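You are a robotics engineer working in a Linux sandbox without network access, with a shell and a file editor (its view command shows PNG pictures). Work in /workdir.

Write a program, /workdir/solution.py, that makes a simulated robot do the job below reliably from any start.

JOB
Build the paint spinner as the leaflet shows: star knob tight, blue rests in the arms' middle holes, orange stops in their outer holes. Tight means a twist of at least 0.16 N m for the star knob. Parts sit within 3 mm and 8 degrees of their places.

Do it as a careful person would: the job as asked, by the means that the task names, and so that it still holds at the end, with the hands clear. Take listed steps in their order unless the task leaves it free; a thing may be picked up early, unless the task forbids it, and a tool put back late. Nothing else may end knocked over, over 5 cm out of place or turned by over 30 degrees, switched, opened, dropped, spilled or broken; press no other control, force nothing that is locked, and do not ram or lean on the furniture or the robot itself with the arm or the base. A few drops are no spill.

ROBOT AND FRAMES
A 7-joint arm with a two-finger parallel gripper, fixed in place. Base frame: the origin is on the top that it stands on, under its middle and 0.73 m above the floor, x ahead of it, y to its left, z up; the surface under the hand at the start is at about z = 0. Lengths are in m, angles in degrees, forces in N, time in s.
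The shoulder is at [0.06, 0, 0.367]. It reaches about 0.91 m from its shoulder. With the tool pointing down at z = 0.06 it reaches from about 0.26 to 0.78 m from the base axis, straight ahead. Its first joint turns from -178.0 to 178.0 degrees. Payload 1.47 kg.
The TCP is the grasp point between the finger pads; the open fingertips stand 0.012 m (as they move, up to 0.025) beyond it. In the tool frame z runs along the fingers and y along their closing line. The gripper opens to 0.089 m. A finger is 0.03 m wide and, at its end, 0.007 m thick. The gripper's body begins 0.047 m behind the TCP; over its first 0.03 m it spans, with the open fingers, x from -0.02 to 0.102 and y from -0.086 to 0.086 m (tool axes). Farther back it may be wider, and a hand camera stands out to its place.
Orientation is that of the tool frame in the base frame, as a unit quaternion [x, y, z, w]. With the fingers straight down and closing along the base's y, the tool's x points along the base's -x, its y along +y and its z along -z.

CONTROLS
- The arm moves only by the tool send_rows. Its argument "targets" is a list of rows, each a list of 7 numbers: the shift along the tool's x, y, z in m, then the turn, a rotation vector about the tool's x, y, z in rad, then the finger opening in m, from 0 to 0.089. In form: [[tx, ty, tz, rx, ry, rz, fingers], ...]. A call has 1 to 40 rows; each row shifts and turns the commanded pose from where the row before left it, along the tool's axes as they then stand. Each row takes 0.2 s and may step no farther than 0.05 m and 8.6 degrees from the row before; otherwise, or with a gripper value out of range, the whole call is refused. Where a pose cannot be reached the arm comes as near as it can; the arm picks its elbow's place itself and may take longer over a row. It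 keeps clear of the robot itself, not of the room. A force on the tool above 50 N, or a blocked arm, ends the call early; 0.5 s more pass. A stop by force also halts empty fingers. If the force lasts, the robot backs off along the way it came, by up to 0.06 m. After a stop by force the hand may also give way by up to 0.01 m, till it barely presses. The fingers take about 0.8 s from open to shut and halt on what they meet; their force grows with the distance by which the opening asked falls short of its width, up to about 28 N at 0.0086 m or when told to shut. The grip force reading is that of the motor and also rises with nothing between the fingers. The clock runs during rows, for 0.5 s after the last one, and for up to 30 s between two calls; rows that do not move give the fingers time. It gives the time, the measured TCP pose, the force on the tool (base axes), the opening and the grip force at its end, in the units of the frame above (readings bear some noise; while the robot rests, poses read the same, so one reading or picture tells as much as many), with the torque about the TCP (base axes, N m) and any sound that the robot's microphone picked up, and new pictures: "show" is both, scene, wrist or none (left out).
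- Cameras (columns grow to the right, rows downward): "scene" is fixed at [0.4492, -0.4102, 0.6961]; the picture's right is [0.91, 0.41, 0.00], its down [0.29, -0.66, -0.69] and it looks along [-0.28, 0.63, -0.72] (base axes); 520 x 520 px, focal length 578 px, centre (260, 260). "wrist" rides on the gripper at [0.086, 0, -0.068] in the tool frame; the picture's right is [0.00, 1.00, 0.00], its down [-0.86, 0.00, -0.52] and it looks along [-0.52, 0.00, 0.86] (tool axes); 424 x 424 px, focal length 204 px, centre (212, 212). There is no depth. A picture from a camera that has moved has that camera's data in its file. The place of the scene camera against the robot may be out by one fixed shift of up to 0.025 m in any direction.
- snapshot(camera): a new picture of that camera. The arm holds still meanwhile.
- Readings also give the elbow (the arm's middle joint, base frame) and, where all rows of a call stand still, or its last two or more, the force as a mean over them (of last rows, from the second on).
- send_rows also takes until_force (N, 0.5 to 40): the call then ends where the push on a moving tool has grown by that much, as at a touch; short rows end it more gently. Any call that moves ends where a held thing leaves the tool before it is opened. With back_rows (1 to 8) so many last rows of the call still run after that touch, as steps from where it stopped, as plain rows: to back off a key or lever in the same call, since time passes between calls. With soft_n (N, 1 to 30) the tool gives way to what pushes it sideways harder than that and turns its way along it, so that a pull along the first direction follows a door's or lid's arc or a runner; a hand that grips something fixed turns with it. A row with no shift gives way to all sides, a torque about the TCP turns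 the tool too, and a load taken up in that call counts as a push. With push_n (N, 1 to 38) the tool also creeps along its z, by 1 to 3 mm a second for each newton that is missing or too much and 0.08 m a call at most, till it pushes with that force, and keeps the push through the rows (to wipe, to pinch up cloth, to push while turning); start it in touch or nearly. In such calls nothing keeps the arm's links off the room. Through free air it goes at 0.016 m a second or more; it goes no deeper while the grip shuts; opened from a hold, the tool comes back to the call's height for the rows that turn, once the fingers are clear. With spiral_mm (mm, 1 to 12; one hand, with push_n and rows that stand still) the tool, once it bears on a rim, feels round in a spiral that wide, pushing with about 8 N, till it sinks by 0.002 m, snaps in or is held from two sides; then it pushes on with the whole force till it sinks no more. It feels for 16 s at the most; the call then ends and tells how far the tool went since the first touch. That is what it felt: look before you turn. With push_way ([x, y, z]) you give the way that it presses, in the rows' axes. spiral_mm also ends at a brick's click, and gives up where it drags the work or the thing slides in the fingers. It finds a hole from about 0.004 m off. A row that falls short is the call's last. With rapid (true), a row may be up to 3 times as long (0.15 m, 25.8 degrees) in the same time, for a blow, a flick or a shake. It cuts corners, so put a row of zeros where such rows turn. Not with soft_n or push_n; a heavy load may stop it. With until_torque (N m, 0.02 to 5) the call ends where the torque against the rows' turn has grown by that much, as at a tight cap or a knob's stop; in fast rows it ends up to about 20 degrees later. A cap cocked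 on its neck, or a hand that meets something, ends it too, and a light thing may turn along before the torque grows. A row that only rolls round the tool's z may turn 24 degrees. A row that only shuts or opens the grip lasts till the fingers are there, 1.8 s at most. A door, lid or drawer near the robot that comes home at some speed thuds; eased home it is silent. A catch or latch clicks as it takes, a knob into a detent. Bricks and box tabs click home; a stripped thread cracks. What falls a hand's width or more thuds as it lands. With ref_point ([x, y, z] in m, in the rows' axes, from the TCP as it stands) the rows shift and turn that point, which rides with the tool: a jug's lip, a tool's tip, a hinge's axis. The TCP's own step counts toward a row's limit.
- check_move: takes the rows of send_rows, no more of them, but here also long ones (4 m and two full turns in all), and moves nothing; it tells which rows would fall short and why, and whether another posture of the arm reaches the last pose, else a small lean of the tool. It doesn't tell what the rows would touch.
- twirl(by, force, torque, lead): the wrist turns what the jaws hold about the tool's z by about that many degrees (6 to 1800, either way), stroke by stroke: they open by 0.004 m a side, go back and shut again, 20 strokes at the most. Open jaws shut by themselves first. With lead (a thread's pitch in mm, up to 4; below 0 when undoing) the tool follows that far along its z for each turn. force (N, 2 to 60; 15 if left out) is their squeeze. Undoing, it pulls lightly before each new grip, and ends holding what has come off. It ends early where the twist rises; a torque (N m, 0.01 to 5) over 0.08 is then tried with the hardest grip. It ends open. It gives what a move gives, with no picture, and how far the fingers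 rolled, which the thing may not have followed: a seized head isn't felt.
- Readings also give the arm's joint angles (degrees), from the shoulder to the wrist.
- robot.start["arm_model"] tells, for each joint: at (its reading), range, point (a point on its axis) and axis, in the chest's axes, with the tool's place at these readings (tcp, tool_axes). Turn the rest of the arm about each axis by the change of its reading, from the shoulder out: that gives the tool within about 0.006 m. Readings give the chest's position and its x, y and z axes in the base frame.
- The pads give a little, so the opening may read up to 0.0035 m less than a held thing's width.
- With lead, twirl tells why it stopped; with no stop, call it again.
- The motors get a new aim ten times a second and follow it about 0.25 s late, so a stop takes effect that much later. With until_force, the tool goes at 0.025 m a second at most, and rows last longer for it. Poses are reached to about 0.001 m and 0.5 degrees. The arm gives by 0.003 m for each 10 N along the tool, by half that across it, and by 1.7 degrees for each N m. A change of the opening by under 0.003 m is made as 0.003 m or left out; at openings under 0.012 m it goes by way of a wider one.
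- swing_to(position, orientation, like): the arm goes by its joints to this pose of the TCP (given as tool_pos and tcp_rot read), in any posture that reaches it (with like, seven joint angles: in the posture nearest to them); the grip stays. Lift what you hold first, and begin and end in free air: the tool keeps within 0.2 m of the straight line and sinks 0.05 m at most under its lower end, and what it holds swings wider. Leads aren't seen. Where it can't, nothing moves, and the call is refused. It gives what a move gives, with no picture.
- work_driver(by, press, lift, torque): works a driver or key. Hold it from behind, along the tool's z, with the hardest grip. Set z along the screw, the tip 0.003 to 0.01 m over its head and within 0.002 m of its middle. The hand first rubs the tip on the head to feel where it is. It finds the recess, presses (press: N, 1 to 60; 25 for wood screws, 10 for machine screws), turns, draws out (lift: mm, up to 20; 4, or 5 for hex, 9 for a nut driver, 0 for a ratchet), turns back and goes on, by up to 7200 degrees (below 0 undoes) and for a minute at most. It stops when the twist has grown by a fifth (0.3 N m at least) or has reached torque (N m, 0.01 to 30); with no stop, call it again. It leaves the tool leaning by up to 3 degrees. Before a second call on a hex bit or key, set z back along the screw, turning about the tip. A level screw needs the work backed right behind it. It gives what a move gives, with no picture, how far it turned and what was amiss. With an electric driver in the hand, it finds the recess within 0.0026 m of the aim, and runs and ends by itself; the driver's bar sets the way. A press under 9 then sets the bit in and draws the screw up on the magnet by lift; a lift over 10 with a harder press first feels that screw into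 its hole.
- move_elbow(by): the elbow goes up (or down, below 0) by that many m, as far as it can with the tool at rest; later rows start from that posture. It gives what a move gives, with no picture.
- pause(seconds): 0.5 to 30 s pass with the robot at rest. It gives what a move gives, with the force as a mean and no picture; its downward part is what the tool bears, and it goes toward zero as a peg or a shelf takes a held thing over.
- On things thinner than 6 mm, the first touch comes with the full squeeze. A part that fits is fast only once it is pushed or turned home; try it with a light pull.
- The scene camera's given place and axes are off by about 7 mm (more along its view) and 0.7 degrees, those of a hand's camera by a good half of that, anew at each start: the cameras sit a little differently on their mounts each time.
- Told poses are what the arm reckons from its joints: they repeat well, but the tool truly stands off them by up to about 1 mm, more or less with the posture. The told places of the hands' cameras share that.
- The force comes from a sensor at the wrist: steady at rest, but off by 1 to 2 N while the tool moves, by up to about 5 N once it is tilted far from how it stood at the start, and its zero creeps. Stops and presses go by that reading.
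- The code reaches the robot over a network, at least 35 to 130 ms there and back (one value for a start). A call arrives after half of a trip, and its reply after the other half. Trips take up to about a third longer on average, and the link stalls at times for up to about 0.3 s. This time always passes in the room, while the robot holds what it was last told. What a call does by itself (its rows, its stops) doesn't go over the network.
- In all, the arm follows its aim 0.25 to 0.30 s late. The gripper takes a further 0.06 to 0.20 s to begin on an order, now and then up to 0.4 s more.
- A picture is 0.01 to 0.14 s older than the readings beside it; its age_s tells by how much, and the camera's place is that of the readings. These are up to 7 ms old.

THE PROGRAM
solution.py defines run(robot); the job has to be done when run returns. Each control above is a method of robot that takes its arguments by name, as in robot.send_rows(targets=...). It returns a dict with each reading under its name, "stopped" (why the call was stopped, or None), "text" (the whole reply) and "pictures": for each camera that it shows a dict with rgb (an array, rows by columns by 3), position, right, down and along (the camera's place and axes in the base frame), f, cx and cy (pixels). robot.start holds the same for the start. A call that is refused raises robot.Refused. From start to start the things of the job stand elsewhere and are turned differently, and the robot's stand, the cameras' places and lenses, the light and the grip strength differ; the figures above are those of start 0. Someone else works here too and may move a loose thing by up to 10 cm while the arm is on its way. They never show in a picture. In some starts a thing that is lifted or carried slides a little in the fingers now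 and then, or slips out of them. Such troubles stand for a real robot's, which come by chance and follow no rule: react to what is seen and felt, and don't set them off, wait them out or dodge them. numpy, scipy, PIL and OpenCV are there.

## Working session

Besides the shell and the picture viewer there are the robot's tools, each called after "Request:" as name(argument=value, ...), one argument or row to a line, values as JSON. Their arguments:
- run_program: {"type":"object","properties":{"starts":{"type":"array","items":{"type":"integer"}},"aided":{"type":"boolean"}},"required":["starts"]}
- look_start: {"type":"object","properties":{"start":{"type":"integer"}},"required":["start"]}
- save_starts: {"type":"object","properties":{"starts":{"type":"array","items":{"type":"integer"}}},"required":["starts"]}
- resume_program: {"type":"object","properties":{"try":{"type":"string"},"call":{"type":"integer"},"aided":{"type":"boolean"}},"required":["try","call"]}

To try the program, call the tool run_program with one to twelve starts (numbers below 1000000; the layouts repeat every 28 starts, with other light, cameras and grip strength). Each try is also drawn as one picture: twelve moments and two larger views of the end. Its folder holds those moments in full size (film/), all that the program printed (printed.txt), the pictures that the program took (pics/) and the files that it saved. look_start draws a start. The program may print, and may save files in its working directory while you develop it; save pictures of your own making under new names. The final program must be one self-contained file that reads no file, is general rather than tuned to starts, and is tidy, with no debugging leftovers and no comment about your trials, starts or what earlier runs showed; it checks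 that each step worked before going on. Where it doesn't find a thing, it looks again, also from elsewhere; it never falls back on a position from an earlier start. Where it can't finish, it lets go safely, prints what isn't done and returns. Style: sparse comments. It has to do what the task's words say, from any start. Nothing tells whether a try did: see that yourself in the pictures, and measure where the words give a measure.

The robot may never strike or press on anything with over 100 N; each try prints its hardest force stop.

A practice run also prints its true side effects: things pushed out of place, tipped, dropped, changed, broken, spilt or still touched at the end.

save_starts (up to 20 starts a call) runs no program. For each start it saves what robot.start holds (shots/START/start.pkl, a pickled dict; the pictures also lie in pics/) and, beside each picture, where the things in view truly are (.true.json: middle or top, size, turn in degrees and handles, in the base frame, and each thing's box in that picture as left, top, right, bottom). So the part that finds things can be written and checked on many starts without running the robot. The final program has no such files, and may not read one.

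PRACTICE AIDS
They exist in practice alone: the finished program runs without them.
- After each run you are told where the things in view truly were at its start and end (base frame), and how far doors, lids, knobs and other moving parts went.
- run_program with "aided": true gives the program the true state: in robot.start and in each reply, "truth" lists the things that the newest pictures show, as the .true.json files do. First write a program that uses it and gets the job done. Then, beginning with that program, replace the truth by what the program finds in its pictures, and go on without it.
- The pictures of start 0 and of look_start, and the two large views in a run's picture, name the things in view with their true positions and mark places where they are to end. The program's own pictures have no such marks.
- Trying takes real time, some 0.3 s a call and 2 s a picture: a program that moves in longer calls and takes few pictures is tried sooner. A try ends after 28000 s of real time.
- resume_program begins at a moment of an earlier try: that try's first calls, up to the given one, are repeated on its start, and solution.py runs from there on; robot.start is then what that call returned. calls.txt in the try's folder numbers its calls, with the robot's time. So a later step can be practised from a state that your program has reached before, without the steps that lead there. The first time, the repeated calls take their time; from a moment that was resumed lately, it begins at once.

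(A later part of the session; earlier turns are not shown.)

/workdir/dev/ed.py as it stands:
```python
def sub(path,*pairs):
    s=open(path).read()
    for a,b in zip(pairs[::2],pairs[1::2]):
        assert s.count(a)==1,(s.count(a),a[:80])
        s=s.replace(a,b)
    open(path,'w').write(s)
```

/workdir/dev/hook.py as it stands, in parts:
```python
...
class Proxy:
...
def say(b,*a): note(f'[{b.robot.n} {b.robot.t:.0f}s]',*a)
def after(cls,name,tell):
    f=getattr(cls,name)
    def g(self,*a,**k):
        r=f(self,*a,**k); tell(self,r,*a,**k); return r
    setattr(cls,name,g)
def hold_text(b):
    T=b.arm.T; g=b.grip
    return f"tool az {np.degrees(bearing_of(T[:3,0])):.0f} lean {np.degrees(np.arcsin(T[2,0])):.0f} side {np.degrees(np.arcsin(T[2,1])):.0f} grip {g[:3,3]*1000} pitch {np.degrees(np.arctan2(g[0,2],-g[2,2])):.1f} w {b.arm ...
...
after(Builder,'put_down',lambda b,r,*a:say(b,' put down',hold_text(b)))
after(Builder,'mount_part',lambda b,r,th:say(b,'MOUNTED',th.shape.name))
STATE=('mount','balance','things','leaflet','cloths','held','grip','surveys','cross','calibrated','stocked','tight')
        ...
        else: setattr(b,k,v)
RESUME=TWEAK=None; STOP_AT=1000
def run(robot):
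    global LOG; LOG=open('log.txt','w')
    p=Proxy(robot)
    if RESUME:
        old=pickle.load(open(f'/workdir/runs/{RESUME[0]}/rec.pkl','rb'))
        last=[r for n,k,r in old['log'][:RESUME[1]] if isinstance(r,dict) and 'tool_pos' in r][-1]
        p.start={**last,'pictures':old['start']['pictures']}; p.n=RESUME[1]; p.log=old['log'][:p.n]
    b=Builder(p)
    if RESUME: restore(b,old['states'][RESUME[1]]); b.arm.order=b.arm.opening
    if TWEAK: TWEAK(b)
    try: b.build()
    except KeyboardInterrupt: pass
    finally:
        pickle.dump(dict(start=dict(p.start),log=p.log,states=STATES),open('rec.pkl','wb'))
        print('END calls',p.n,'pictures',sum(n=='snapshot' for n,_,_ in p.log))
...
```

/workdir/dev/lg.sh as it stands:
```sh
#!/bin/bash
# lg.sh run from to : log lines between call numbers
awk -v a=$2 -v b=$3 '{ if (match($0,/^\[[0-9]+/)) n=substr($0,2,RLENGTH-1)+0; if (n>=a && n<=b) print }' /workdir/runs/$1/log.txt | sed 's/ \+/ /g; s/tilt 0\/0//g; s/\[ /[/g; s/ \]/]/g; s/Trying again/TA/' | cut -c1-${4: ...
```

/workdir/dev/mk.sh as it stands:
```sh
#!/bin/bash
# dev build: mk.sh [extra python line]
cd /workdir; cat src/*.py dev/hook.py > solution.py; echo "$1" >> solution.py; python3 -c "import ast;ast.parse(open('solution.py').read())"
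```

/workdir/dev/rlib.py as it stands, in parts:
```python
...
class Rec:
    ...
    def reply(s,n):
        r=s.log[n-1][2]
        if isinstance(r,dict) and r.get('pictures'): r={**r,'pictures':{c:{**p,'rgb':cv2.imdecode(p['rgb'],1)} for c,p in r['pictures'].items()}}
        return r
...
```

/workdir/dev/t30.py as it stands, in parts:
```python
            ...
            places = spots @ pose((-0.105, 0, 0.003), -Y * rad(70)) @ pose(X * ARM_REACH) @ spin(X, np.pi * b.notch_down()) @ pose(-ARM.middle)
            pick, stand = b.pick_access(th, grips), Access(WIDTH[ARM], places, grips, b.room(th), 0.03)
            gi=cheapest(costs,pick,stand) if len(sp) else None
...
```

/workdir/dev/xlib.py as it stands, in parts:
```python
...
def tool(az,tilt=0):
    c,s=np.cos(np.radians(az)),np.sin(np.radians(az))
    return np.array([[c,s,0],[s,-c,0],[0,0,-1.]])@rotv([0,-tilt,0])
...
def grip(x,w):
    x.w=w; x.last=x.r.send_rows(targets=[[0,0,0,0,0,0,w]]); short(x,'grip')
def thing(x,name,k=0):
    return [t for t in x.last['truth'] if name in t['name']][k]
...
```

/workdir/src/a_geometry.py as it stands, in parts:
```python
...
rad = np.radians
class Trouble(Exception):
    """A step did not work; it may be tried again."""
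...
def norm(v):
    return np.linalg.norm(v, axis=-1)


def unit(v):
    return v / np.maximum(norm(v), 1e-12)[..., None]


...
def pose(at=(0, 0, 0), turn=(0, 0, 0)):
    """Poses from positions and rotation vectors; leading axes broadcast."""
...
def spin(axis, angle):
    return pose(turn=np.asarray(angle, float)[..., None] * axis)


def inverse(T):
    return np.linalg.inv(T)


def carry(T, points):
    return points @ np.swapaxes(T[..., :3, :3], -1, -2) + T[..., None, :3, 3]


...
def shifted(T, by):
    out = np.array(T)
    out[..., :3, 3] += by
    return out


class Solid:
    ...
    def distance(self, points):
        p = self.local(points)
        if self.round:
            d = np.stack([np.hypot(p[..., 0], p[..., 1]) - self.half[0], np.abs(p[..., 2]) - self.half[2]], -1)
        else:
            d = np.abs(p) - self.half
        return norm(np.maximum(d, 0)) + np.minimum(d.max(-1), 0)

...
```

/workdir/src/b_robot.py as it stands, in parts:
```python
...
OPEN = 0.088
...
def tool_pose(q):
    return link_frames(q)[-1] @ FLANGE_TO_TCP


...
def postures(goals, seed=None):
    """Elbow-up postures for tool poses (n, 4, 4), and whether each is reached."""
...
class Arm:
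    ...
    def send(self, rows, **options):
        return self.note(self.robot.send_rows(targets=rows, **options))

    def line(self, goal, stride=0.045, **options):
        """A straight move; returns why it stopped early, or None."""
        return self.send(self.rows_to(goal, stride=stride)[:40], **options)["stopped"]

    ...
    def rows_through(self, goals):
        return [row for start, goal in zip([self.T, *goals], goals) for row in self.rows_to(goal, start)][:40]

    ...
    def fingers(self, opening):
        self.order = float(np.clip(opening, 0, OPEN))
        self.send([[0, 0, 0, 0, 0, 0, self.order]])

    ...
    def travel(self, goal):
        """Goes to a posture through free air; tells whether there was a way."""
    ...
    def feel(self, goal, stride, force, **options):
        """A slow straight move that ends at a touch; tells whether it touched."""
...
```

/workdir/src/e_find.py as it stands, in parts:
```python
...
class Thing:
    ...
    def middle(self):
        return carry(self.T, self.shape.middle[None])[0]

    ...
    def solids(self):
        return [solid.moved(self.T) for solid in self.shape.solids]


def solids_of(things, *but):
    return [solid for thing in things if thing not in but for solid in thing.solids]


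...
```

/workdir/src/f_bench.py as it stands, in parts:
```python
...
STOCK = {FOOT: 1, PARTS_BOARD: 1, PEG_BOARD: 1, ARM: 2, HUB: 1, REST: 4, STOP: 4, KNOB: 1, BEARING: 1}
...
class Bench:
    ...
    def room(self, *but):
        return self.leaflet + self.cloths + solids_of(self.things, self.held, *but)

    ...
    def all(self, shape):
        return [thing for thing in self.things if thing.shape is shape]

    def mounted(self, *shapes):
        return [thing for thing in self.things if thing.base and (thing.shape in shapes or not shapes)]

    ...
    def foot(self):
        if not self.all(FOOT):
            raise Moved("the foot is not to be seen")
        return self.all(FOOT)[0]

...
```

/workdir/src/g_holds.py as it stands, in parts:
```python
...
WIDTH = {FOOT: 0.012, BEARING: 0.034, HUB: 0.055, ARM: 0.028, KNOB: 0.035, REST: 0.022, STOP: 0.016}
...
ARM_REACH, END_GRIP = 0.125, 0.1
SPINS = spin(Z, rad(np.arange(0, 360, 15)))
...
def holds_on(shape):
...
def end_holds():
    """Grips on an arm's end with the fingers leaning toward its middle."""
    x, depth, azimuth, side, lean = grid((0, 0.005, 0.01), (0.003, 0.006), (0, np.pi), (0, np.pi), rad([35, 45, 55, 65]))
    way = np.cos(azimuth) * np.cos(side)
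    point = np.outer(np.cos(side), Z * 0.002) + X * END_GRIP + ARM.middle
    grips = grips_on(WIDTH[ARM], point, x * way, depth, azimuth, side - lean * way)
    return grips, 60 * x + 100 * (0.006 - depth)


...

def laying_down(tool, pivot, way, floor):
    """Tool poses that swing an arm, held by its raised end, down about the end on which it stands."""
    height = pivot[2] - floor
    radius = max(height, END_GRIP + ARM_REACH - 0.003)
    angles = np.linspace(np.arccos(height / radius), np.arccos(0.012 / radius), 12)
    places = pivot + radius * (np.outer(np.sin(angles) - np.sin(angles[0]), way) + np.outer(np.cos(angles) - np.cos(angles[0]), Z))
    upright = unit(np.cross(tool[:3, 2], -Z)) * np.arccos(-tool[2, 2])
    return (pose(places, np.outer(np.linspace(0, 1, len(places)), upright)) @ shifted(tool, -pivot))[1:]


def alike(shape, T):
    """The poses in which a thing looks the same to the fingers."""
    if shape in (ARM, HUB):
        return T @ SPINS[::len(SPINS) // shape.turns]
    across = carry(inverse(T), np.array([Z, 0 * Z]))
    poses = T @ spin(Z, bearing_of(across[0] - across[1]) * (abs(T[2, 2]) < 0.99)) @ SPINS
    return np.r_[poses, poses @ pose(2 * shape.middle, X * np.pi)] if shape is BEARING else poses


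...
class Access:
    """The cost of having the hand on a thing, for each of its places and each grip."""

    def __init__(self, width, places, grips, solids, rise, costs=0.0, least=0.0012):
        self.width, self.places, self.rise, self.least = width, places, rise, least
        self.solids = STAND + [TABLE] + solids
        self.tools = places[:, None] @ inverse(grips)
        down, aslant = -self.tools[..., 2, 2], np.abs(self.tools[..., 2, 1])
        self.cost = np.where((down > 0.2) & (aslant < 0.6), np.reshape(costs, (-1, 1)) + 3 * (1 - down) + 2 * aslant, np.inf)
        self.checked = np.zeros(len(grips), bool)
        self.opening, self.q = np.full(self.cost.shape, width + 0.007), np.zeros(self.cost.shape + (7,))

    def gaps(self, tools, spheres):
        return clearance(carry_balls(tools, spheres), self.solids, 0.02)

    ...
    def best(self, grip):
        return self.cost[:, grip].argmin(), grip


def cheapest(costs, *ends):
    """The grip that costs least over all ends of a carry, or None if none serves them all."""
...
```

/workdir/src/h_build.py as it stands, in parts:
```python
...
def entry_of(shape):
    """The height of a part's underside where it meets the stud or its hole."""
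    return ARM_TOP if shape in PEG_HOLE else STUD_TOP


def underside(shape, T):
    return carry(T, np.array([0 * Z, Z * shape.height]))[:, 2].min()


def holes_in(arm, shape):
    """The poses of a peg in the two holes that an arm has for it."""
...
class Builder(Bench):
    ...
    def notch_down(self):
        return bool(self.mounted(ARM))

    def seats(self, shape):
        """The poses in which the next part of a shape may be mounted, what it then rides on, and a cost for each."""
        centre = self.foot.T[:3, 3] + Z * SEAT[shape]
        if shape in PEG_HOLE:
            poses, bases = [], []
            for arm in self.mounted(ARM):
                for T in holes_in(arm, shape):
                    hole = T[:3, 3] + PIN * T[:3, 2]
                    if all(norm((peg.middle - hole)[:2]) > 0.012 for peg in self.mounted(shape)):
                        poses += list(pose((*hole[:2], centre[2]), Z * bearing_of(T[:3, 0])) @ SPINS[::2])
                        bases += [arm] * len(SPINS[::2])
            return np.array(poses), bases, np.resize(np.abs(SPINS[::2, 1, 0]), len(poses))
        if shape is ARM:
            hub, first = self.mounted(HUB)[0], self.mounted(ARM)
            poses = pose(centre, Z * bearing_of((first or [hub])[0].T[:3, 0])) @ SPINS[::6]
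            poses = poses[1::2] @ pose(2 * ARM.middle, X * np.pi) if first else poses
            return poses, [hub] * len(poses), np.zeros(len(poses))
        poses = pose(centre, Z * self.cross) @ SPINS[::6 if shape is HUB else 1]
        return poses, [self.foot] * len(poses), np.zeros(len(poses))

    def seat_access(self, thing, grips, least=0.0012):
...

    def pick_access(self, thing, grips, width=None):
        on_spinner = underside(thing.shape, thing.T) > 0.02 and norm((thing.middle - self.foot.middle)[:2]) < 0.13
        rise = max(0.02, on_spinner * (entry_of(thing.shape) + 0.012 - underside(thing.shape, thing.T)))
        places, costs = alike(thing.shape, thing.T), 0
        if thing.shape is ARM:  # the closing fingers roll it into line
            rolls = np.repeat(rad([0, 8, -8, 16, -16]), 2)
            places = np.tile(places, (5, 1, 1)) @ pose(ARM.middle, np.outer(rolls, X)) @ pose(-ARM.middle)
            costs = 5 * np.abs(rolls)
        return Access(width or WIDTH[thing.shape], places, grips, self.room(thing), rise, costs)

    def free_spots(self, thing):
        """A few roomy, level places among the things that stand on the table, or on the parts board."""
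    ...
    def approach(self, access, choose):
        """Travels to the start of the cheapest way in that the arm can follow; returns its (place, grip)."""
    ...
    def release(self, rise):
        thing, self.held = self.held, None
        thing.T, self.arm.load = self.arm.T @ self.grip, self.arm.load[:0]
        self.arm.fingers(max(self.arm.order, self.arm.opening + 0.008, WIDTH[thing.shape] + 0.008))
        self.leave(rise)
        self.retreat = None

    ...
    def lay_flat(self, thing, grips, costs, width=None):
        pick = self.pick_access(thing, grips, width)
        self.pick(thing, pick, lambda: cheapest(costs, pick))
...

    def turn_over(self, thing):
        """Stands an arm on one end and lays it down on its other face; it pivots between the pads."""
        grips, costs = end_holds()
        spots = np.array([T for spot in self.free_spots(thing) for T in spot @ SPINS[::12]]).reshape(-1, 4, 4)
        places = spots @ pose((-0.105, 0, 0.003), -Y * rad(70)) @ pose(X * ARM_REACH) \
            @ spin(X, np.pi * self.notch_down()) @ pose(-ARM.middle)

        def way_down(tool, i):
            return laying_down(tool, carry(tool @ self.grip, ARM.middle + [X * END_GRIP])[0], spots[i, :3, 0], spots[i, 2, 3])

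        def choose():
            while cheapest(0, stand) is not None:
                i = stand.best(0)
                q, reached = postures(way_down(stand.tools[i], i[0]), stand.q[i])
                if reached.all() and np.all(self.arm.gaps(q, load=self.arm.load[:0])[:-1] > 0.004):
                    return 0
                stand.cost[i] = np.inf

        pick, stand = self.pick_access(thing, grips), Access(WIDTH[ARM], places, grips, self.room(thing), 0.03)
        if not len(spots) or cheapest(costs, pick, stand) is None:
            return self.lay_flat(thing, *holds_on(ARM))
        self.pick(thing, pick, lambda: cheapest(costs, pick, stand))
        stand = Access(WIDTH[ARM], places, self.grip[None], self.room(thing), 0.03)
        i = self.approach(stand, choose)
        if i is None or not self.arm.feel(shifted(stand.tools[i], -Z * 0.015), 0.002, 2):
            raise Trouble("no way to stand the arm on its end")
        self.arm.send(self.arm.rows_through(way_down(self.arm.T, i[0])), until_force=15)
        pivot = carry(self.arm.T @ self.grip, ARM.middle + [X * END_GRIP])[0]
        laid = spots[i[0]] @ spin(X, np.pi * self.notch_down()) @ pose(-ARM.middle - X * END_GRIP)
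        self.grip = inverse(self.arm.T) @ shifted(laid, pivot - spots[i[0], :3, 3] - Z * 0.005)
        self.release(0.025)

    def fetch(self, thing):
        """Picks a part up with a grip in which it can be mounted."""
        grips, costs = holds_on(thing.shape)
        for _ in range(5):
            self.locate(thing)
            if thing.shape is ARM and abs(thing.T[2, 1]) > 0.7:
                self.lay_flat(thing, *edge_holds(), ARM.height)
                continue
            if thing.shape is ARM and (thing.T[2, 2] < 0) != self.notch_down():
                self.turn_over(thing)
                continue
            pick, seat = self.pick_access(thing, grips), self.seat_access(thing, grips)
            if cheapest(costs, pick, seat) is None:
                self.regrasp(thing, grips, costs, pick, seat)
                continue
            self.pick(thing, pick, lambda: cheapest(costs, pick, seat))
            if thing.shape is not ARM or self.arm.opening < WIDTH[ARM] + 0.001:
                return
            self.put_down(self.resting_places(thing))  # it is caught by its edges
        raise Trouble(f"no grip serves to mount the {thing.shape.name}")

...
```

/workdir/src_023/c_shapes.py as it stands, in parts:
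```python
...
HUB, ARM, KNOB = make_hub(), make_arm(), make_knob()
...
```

```bash
cd /workdir; python3 - <<'E'
exec(open('dev/ed.py').read())
sub('src/g_holds.py','rad([35, 45, 55, 65]))','rad([0, 15, 30, 45, 60]))',
'costs=0.0, least=0.0012):','costs=0.0, least=0.0012, steep=0.2):','(down > 0.2)','(down > steep)')
sub('src/h_build.py','''Access(WIDTH[ARM], places, grips, self.room(thing), 0.03)''','''standing(grips)''',
'''Access(WIDTH[ARM], places, self.grip[None], self.room(thing), 0.03)''','''standing(self.grip[None])''',
'''        def way_down(tool, i):''','''        def standing(grips):
            return Access(WIDTH[ARM], places, grips, self.room(thing), 0.03, steep=-0.4)

        def way_down(tool, i):''')
sub('dev/t30.py','b.room(th), 0.03)','b.room(th), 0.03, steep=-0.4)')
E
export OMP_NUM_THREADS=1 OPENBLAS_NUM_THREADS=1; python3 dev/t30.py | tail -n +16 | sed 's/\[.*\]//'
```

```text
023_start3 104 12  0.43 10 8 6 8 0.7
023_start3 138 12  0.38 25 1 4 7 0.6
023_start4 134 8  0.41 30 2 3 4 0.6
023_start4 168 12  0.44 25 3 1 2 0.8
023_start7 105 12  0.46 113 45 18 23 0.7
023_start7 142 12  0.43 25 3 10 10 0.8
023_start9 140 1  0.40 94 61 1 1 0.6
023_start9 158 1  0.37 94 61 1 1 0.6
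023_start9 187 10  0.39 25 1 1 2 0.6
023_start9 191 10  0.41 25 0 1 2 0.6
023_start9 195 1  0.38 29 62 1 1 0.5
023_start9 201 10  0.41 25 0 1 2 0.6
023_start16 104 8  0.41 None False 0 0 0.5
023_start16 143 4  0.48 5 9 0 1 0.7
023_start19 130 2  0.37 None False 0 0 0.6
023_start19 164 12  0.38 109 60 8 12 0.5
023_start20 123 12  0.38 83 45 10 11 0.7
023_start20 156 12  0.39 25 1 6 8 0.9
023_start22 137 3  0.39 None False 0 0 0.6
023_start22 174 12  0.40 25 0 1 5 0.6
021_start1 138 3  0.37 None False 0 0 0.6
021_start1 176 12  0.57 25 4 0 2 0.8
021_start2 146 6  0.36 112 30 1 3 0.7
021_start2 181 12  0.38 25 1 2 5 0.6
021_start13 125 12  0.40 22 30 8 8 0.5
021_start13 164 12  0.40 57 30 5 5 0.5
021_start13 179 12  0.42 57 30 5 5 0.5
021_start14 137 0  0.39 None False 0 0 0.4
021_start14 179 6  0.43 89 60 3 7 0.5
021_start23 129 6  0.63 94 63 7 7 0.9
021_start23 167 12  0.43 25 1 3 3 0.7
```

```bash
cd /workdir; python3 - <<'E'
exec(open('dev/ed.py').read())
s=open('src/h_build.py').read()
a=s.index('    def turn_over'); b=s.index('    def fetch')
s=s[:a]+'''    def turn_over(self, thing):
        """Stands an arm on one end and lays it down on its other face; it pivots between the pads."""
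        spots = np.array([T for spot in self.free_spots(thing) for T in spot @ SPINS[::12]]).reshape(-1, 4, 4)
        turned = spin(X, np.pi * self.notch_down()) @ pose(-ARM.middle)
        places = spots @ pose((-0.105, 0, 0.003), -Y * rad(70)) @ pose(X * ARM_REACH) @ turned

        def choose(grips, costs, stand, *pick):
            while len(spots) and (grip := cheapest(costs, stand, *pick)) is not None:
                i = stand.best(grip)
                q, reached = postures(laying_down(stand.tools[i], grips[grip], spots[i[0]]), stand.q[i])
                if reached.all() and self.arm.gaps(q[:-1], WIDTH[ARM], np.zeros((0, 4)), self.room(thing)).min() > 0.004:
                    return grip
                stand.cost[i] = np.inf
            return None

        grips, costs = end_holds()
        pick, stand = self.pick_access(thing, grips), Access(WIDTH[ARM], places, grips, self.room(thing), 0.03, steep=-0.4)
        if choose(grips, costs, stand, pick) is None:
            return self.lay_flat(thing, *holds_on(ARM))
        self.pick(thing, pick, lambda: choose(grips, costs, stand, pick))
        stand = Access(WIDTH[ARM], places, self.grip[None], self.room(thing), 0.03, steep=-0.4)
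        i = self.approach(stand, lambda: choose([self.grip], 0, stand))
        if i is None or not self.arm.feel(shifted(stand.tools[i], -Z * 0.015), 0.002, 2):
            raise Trouble("no way to stand the arm on its end")
        self.arm.send(self.arm.rows_through(laying_down(self.arm.T, self.grip, spots[i[0]])), until_force=15)
        laid = spots[i[0]] @ pose((-END_GRIP, 0, ARM.middle[2])) @ turned
        self.grip = inverse(self.arm.T) @ shifted(laid, (held_end(self.arm.T @ self.grip) - spots[i[0], :3, 3]) * (1, 1, 0))
        self.release(0.025)

'''+s[b:]
open('src/h_build.py','w').write(s)
s=open('src/g_holds.py').read()
a=s.index('def laying_down'); b=s.index('def alike')
s=s[:a]+'''def held_end(T):
    return carry(T, ARM.middle + [X * END_GRIP])[0]


def laying_down(tool, grip, spot):
    """Tool poses that swing a standing arm down about its lower end, along the spot's x."""
    pivot = held_end(tool @ grip)
    height = pivot[2] - spot[2, 3]
    radius = max(height, END_GRIP + ARM_REACH - 0.003)
    angles = np.linspace(np.arccos(height / radius), np.arccos(0.012 / radius), 15)
    arc = radius * (np.outer(np.sin(angles), spot[:3, 0]) + np.outer(np.cos(angles), Z))
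    upright = unit(np.cross(tool[:3, 2], -Z)) * np.arccos(-tool[2, 2])
    return (pose(pivot + arc - arc[0], np.outer(np.linspace(0, 1, len(arc)), upright)) @ shifted(tool, -pivot))[1:]


'''+s[b:]
s=s.replace('return grips, 60 * x + 100 * (0.006 - depth)','return grips, 60 * x + 100 * (0.006 - depth) + 3 * np.cos(lean)')
open('src/g_holds.py','w').write(s)
sub('dev/hook.py',"after(Builder,'mount_part'","after(Builder,'turn_over',lambda b,r,th:say(b,' turned over',b.arm.reply['contact_force'],hold_text(b)))\nafter(Builder,'mount_part'")
E
dev/mk.sh "RESUME=('023_start9',187); STOP_AT=330; VERBOSE=True"
```

```text
(no output)
```

Request:
resume_program(
  try="023_start9",
  call=187,
  aided=true,
)

```text
start 9: the program ran to its end; ended at 536 s after 157 calls; force stops 0; side effects: none; picture: runs/024_start9/film.png
truly, at the start (base frame, m): spinner foot middle [0.226, 0.184, 0.043], turned -45.0 degrees; thrust bearing middle [0.136, 0.351, 0.013], turned 7.0 degrees; spinner hub middle [0.093, 0.303, 0.024], turned -43.0 degrees; spinner arm middle [0.004, 0.436, 0.014], turned -129.0 degrees; spinner arm middle [0.051, 0.356, 0.015], turned 47.0 degrees; blue canvas rest middle [0.278, -0.059, 0.017], turned 1.0 degrees; blue canvas rest middle [0.325, 0.025, 0.027], turned -49.0 degrees; blue canvas rest middle [0.361, 0.057, 0.027], turned -49.0 degrees; blue canvas rest middle [0.397, 0.088, 0.027], turned -49.0 degrees; orange canvas stop middle [0.321, -0.044, 0.034], turned -49.0 degrees; orange canvas stop middle [0.357, -0.012, 0.034], turned -49.0 degrees; orange canvas stop middle [0.394, 0.019, 0.034], turned -49.0 degrees; orange canvas stop middle [0.44, 0.078, 0.032], turned -129.0 degrees; star knob middle [0.184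, 0.398, 0.02], turned -133.0 degrees; spinner leaflet middle [0.408, 0.409, 0.133], turned -52.0 degrees; peg board middle [0.359, 0.022, 0.011], turned -49.0 degrees
truly, at the end (base frame, m): spinner foot middle [0.255, 0.213, 0.043], turned -45.0 degrees; spinner arm middle [0.255, 0.213, 0.069], turned 150.0 degrees; spinner arm middle [0.06, 0.371, 0.015], turned 77.0 degrees; blue canvas rest middle [0.278, -0.059, 0.017], turned 1.0 degrees; blue canvas rest middle [0.325, 0.025, 0.027], turned -49.0 degrees; orange canvas stop middle [0.321, -0.044, 0.034], turned -49.0 degrees; star knob middle [0.182, 0.413, 0.02], turned -135.0 degrees; spinner parts board middle [0.06, 0.348, 0.004], turned -43.0 degrees; yellow t-shirt middle [-0.054, 0.575, 0.031], its own corners (two of the hem, then the upper outer ends) [[-0.084, 0.589, 0.009], [-0.071, 0.566, 0.001], [-0.073, 0.472, 0.001], [-0.002, 0.664, 0.002]], the middle of its top edge [-0.011, 0.556, 0.002], 21% lying open; spinner leaflet middle [0.408, 0.409, 0.133], turned -52.0 degrees; peg board middle [0.359, 0.022, 0.011], turned -49.0 degrees
Trying again: no way to bring the arm to its seat
END calls 344 pictures 89
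```

```bash
cd /workdir; dev/lg.sh 024_start9 0 400 230 | grep -v ' spinner ' | head -70
```

```text
[191 308s] identify arm 2 0.74 err [0.3 -0.4 0.4] tilt 180/180 yaw -0.3 true [51. 356. 15.]
[195 317s] confirm err [0.4 -0.3 0.3] tilt 180/180 yaw -0.3 true [51. 356. 15.]
[199 324s] grasp arm tool az -133 lean 30 side 0 grip [84.4 0. 67.5] pitch -150.0 w 0.0281
 stop 205 send_rows stopped in row 36: the force on the tool changed b [-2.0, -1.4, -0.7] [0.06, 0.3248, 0.2198]
[209 356s] turned over [-0.1, -0.1, -0.2] tool az 17 lean 0 side -0 grip [-105.6 0.3 36.3] pitch -0.1 w 0.0355
[213 362s] identify arm 2 0.72 err [-0.3 -0.3 1.4]  yaw -0.3 true [90. 334. 15.]
[217 369s] confirm err [-0.1 -0.2 0.2]  yaw -0.1 true [90. 334. 15.]
[221 376s] grasp arm tool az 17 lean 0 side -0 grip [45.1 -0. 27.2] pitch 0.0 w 0.0281
[228 386s] in hand 0.74 err [-0.2 0.1 -0.6]  yaw 0.3 tool az 60 lean -0 side -0 grip [45.3 0. 27.] pitch -0.0 w 0.0281
[241 405s] in hand 0.74 err [-0.4 -0.4 0.4] tilt 3/3 yaw 0.1 tool az 60 lean -0 side -0 grip [45.3 0. 30.1] pitch 2.9 w 0.0281
[250 414s] in hand 0.73 err [-0.5 0.2 -0.4]  yaw -0.0 tool az 60 lean 3 side 0 grip [45.2 0. 30.3] pitch 3.0 w 0.0281
[259 424s] in hand 0.72 err [0.2 -0.2 0.3] tilt 0/1 yaw -0.0 tool az 60 lean 3 side 0 grip [45.2 0. 30.3] pitch 3.0 w 0.0281
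>>> TA: no way to bring the arm to its seat
 stop 276 send_rows stopped in row 10: the force on the tool changed b [0.2, 0.6, 0.3] [0.0479, 0.3238, 0.0358]
[279 456s] put down tool az 77 lean 3 side -0 grip [45.2 0. 30.3] pitch 3.0 w 0.0365
[283 460s] identify arm 2 0.78 err [0. -0.5 0.1]  yaw -0.2 true [59. 370. 15.]
[287 465s] confirm err [-0.1 -0.4 0.1]  yaw -0.1 true [59. 370. 15.]
[295 476s] grasp arm tool az 77 lean -0 side 0 grip [44.8 -0. 27.2] pitch 0.0 w 0.0281
[302 484s] in hand 0.74 err [-0.4 0.4 -0.2] tilt 4/4 yaw 0.2 tool az 60 lean -0 side 0 grip [44.4 0. 30.6] pitch 3.8 w 0.0281
[311 494s] in hand 0.73 err [-0. 0.1 0.3]  yaw 0.5 tool az 60 lean 4 side 0 grip [44.4 -0. 30.9] pitch 3.9 w 0.0281
[320 503s] in hand 0.72 err [-0.1 0.1 -0.]  yaw 0.3 tool az 60 lean 4 side -0 grip [44.5 0. 30.9] pitch 3.9 w 0.0281
[329 513s] in hand 0.73 err [-0.4 0.3 -0.1]  yaw 0.5 tool az 60 lean 4 side -0 grip [44.5 -0. 30.9] pitch 3.9 w 0.0281
>>> TA: no way to bring the arm to its seat
 stop 341 send_rows stopped in row 9: the force on the tool changed by [0.6, 0.1, 0.8] [0.0489, 0.3251, 0.0356]
[344 536s] put down tool az 77 lean 4 side 0 grip [44.5 -0. 30.9] pitch 3.9 w 0.0365
>>> END calls 344 pictures 89
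```

View /workdir/runs/024_start9/film.png

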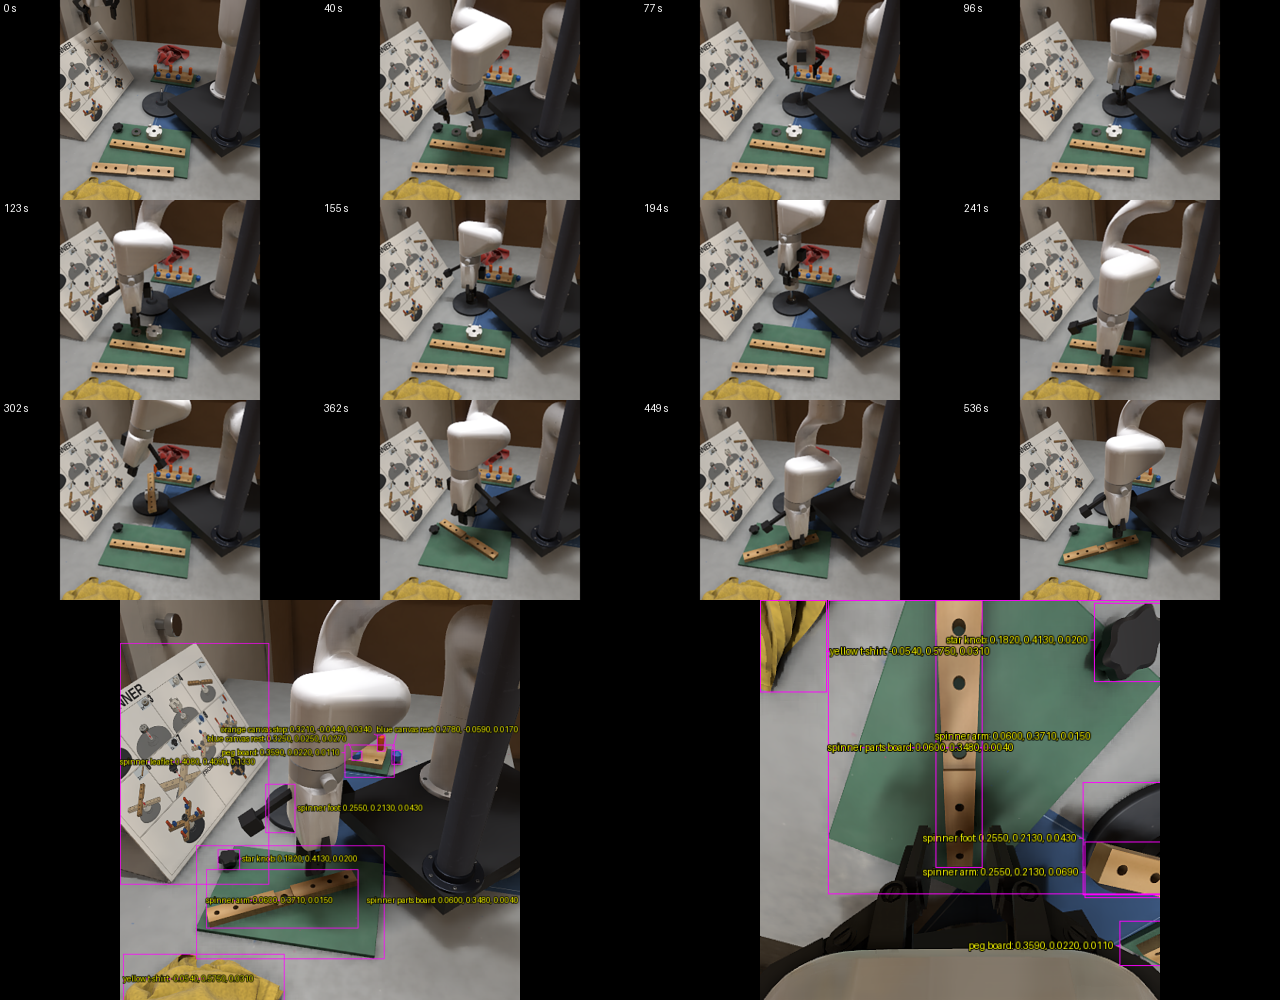

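```bash
cd /workdir; python3 - <<'E'
exec(open('dev/ed.py').read())
sub('src/h_build.py','''        if shape is ARM:
            return min(loose, key=lambda thing: thing.tries + 3.5 * ((thing.T[2, 2] < 0) != self.notch_down()))
        return min(loose, key=lambda thing: (thing.tries, not thing.sure, round(thing.T[2, 2], 1), -norm(thing.middle - self.foot.middle)))
''','''
        def rank(thing):
            wrong_way = shape is ARM and (thing.T[2, 2] < 0) != self.notch_down()
            return (thing.tries + 2.5 * wrong_way + 0.5 * (not thing.sure) - 6 * self.on_spinner(thing),
                    round(thing.T[2, 2], 1), -norm(thing.middle - self.foot.middle))

        return min(loose, key=rank)
''','''        on_spinner = underside(thing.shape, thing.T) > 0.02 and norm((thing.middle - self.foot.middle)[:2]) < 0.13
        rise = max(0.02, on_spinner * (entry_of(thing.shape) + 0.012 - underside(thing.shape, thing.T)))
''','''        rise = max(0.02, self.on_spinner(thing) * (entry_of(thing.shape) + 0.012 - thing.middle[2] + thing.shape.middle[2]))
''','''    def pick_access(self''','''    def on_spinner(self, thing):
        points = carry(thing.T, thing.shape.points)
        return any(solid.distance(points).min() < 0.004 for solid in solids_of(self.mounted(), thing) + self.foot.solids[2:])

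    def pick_access(self''','''def underside(shape, T):
    return carry(T, np.array([0 * Z, Z * shape.height]))[:, 2].min()


''','')
s=open('dev/hook.py').read()
s=s.replace("RESUME=TWEAK=None;",'''DROPS={}; RNG=np.random.default_rng(1)
_hover=Builder.hover
def hover(b):
    name=b.held.shape.name
    if DROPS.get(name,0)>0 and RNG.random()<0.7+0.3*(STOCK[b.held.shape]==1):
        DROPS[name]-=1
        access=b.seat_access(b.held,b.grip[None],-0.0005)
        if cheapest(0,access) is not None:
            route=b.arm.route(access.q[access.best(0)],0.025) or b.arm.route(access.q[access.best(0)],0.012)
            if route:
                path=np.concatenate([np.linspace(p,q,20) for p,q in zip([b.arm.q]+route,route)]); k=int(RNG.uniform(0.1,1)*(len(path)-1))
                b.arm.travel(path[k]); rest=tool_pose(path[-1:])[0][:3,3]-b.arm.T[:3,3]
                goal=shifted(b.arm.T,unit(rest)*min(norm(rest),0.06))@pose(turn=RNG.normal(size=3)*(0.1,0.05,0.1))
                b.arm.order=min(OPEN,b.arm.opening+0.012); b.arm.line(goal,0.02); say(b,'DROPPED',name,b.arm.T[:3,3]*1000)
                b.arm.line(shifted(b.arm.T,Z*0.03)); b.arm.fingers(0)
                raise Trouble('test drop')
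    return _hover(b)
Builder.hover=hover
RESUME=TWEAK=None;''').replace("    p=Proxy(robot)\n","    p=Proxy(robot); global RNG; RNG=np.random.default_rng(int(robot.start['pictures']['wrist']['rgb'].sum()) if robot.start.get('pictures') else SEED)\n").replace("STOP_AT=1000\n","STOP_AT=1000; SEED=0\n",1)
open('dev/hook.py','w').write(s)
E
dev/mk.sh "RESUME=('023_start9',187); STOP_AT=330"
```

```text
(no output)
```

Request:
resume_program(
  try="023_start9",
  call=187,
  aided=true,
)

```text
start 9: the program ran to its end; ended at 714 s after 162 calls; force stops 0; side effects: none; picture: runs/025_start9/film.png
truly, at the start (base frame, m): spinner foot middle [0.226, 0.184, 0.043], turned -45.0 degrees; thrust bearing middle [0.136, 0.351, 0.013], turned 7.0 degrees; spinner hub middle [0.093, 0.303, 0.024], turned -43.0 degrees; spinner arm middle [0.004, 0.436, 0.014], turned -129.0 degrees; spinner arm middle [0.051, 0.356, 0.015], turned 47.0 degrees; blue canvas rest middle [0.278, -0.059, 0.017], turned 1.0 degrees; blue canvas rest middle [0.325, 0.025, 0.027], turned -49.0 degrees; blue canvas rest middle [0.361, 0.057, 0.027], turned -49.0 degrees; blue canvas rest middle [0.397, 0.088, 0.027], turned -49.0 degrees; orange canvas stop middle [0.321, -0.044, 0.034], turned -49.0 degrees; orange canvas stop middle [0.357, -0.012, 0.034], turned -49.0 degrees; orange canvas stop middle [0.394, 0.019, 0.034], turned -49.0 degrees; orange canvas stop middle [0.44, 0.078, 0.032], turned -129.0 degrees; star knob middle [0.184, 0.398, 0.02], turned -133.0 degrees; spinner leaflet middle [0.408, 0.409, 0.133], turned -52.0 degrees; peg board middle [0.359, 0.022, 0.011], turned -49.0 degrees
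truly, at the end (base frame, m): spinner foot middle [0.255, 0.212, 0.043], turned -46.0 degrees; spinner hub middle [0.255, 0.212, 0.052], turned -119.0 degrees; spinner arm middle [0.254, 0.212, 0.065], turned -119.0 degrees; spinner arm middle [0.254, 0.212, 0.065], turned -29.0 degrees; blue canvas rest middle [0.294, 0.282, 0.077], turned 43.0 degrees; blue canvas rest middle [0.325, 0.025, 0.027], turned -49.0 degrees; blue canvas rest middle [0.361, 0.057, 0.027], turned -49.0 degrees; blue canvas rest middle [0.397, 0.088, 0.027], turned -49.0 degrees; orange canvas stop middle [0.321, -0.044, 0.034], turned -49.0 degrees; orange canvas stop middle [0.357, -0.012, 0.034], turned -49.0 degrees; orange canvas stop middle [0.394, 0.019, 0.034], turned -49.0 degrees; orange canvas stop middle [0.44, 0.078, 0.032], turned -129.0 degrees; star knob middle [0.255, 0.212, 0.085], turned -134.0 degrees; spinner leaflet middle [0.408, 0.409, 0.133], turned -52.0 degrees; spinner parts board middle [0.06, 0.348, 0.004], turned -43.0 degrees; peg board middle [0.359, 0.022, 0.011], turned -49.0 degrees
END calls 349 pictures 81
```

```bash
cd /workdir; dev/lg.sh 025_start9 0 400 200 | grep -v ' spinner \|confirm' | head -70
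```

```text
[191 309s] identify arm 2 0.78 err [-0.4 -0.4 -0.9] tilt 162/162 yaw -0.0 true [255. 213. 69.]
[193 313s] identify arm 3 0.76 err [-0.4 -0.4 -0.6] tilt 162/162 yaw -0.1 true [255. 213. 69.]
[203 330s] grasp arm tool az 121 lean 56 side -18 grip [53.7 0. 103.4] pitch -120.0 w 0.0281
[213 361s] turned over [-0.1, -0.4, -0.2] tool az 47 lean -0 side 0 grip [-102.3 0.2 32.8] pitch -0.3 w 0.0355
[217 366s] identify arm 2 0.80 err [-0.1 0. -0.4]  yaw -0.3 true [49. 427. 15.]
[229 382s] grasp arm tool az 47 lean 0 side 0 grip [45.4 0. 27.1] pitch -0.0 w 0.0281
[235 389s] in hand 0.76 err [-0.6 -0.3 0.] tilt 0/1 yaw 0.1 tool az 60 lean 0 side -0 grip [45.5 -0.1 27.7] pitch 0.5 w 0.0281
[239 398s] lower True -0.3 [-0.1, -0.2, 0.8] [0. -0. 0.]
[246 409s] seat arm -0.3 0.73 err [-0.3 -0.3 -0.2]  yaw 0.5 true [255. 213. 65.]
[246 409s] MOUNTED arm
[250 414s] identify arm 2 0.83 err [0.1 -0.1 0.1] tilt 180/180 yaw -0.2 true [51. 356. 15.]
[258 427s] grasp arm tool az 46 lean -0 side -0 grip [45. -0. 13.3] pitch 180.0 w 0.0281
[264 433s] in hand 0.73 err [0.2 -0.5 -0.3] tilt 179/179 yaw -0.4 tool az -28 lean -0 side -0 grip [45.5 0. 13.1] pitch 179.5 w 0.0281
[268 442s] lower True -0.2 [0.6, 0.1, -0.1] [-0. 0. 0.]
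[275 451s] seat arm -0.6 0.73 err [-0.5 -0.3 -0.4] tilt 180/0 yaw 89.6 true [255. 213. 65.]
[275 451s] MOUNTED arm
[279 457s] identify star knob 2 0.48 err [-0.5 0.2 0.2]  true [178. 379. 20.]
[281 464s] identify star knob 3 0.54 err [-0.4 -0. 0.1]  true [178. 379. 20.]
[289 477s] grasp star knob tool az 77 lean 0 side 0 grip [-0. 0. 35.3] pitch -0.0 w 0.0348
[295 483s] in hand 0.38 err [-0.5 -0.2 -0.4] tilt 1/0 tool az 47 lean 0 side 0 grip [-0.2 0.3 35.3] pitch -0.7 w 0.0348
[299 488s] in hand 0.39 err [-0.5 -0.3 -0.8] tilt 0/1 tool az 50 lean -1 side 0 grip [-0.3 0.3 35.3] pitch -0.5 w 0.0348
[305 497s] lower True 7.2 [1.8, -0.7, -0.8] [0. -0. 0.]
 twirl [0.2545, 0.2127, 0.1124] 0.0511 fingers rolled: 720.0; strokes: 6
 twirl [0.256, 0.2123, 0.1104] 0.0509 fingers rolled: 720.0; strokes: 6
 stop 311 twirl the twist at the wrist rose to the torque asked fo [1.0, 0.6, -0.5] [0.2546, 0.2126, 0.1076]
 twirl [0.2546, 0.2126, 0.1076] 0.0509 fingers rolled: 652.0; strokes: 7; stopped: the twist at the wrist rose to the torque asked for
[318 672s] seat star knob 0.1 0.53 err [-0.4 0.3 0.8]  true [255. 212. 85.]
[318 672s] MOUNTED star knob
[322 678s] identify blue rest 2 0.71 err [0.3 0.3 0.5]  true [278. -59. 17.]
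[332 692s] grasp blue rest tool az 19 lean -0 side 0 grip [0.1 0. 39.4] pitch -0.0 w 0.0221
[339 701s] in hand 0.61 err [-0. -0.6 -0.1] tilt 1/1 tool az 61 lean -0 side -0 grip [0.1 0. 39.7] pitch -0.5 w 0.0221
[345 710s] lower True -0.4 [0.7, 0.2, -0.3] [0. -0. 0.]
[349 714s] seat blue rest 0.3 0.71 err [-0.7 -0.6 -0.] tilt 1/0 true [294. 282. 77.]
[349 714s] MOUNTED blue rest
>>> END calls 349 pictures 81
```

```bash
cd /workdir; dev/mk.sh "STOP_AT=1100"
```

```text
(no output)
```

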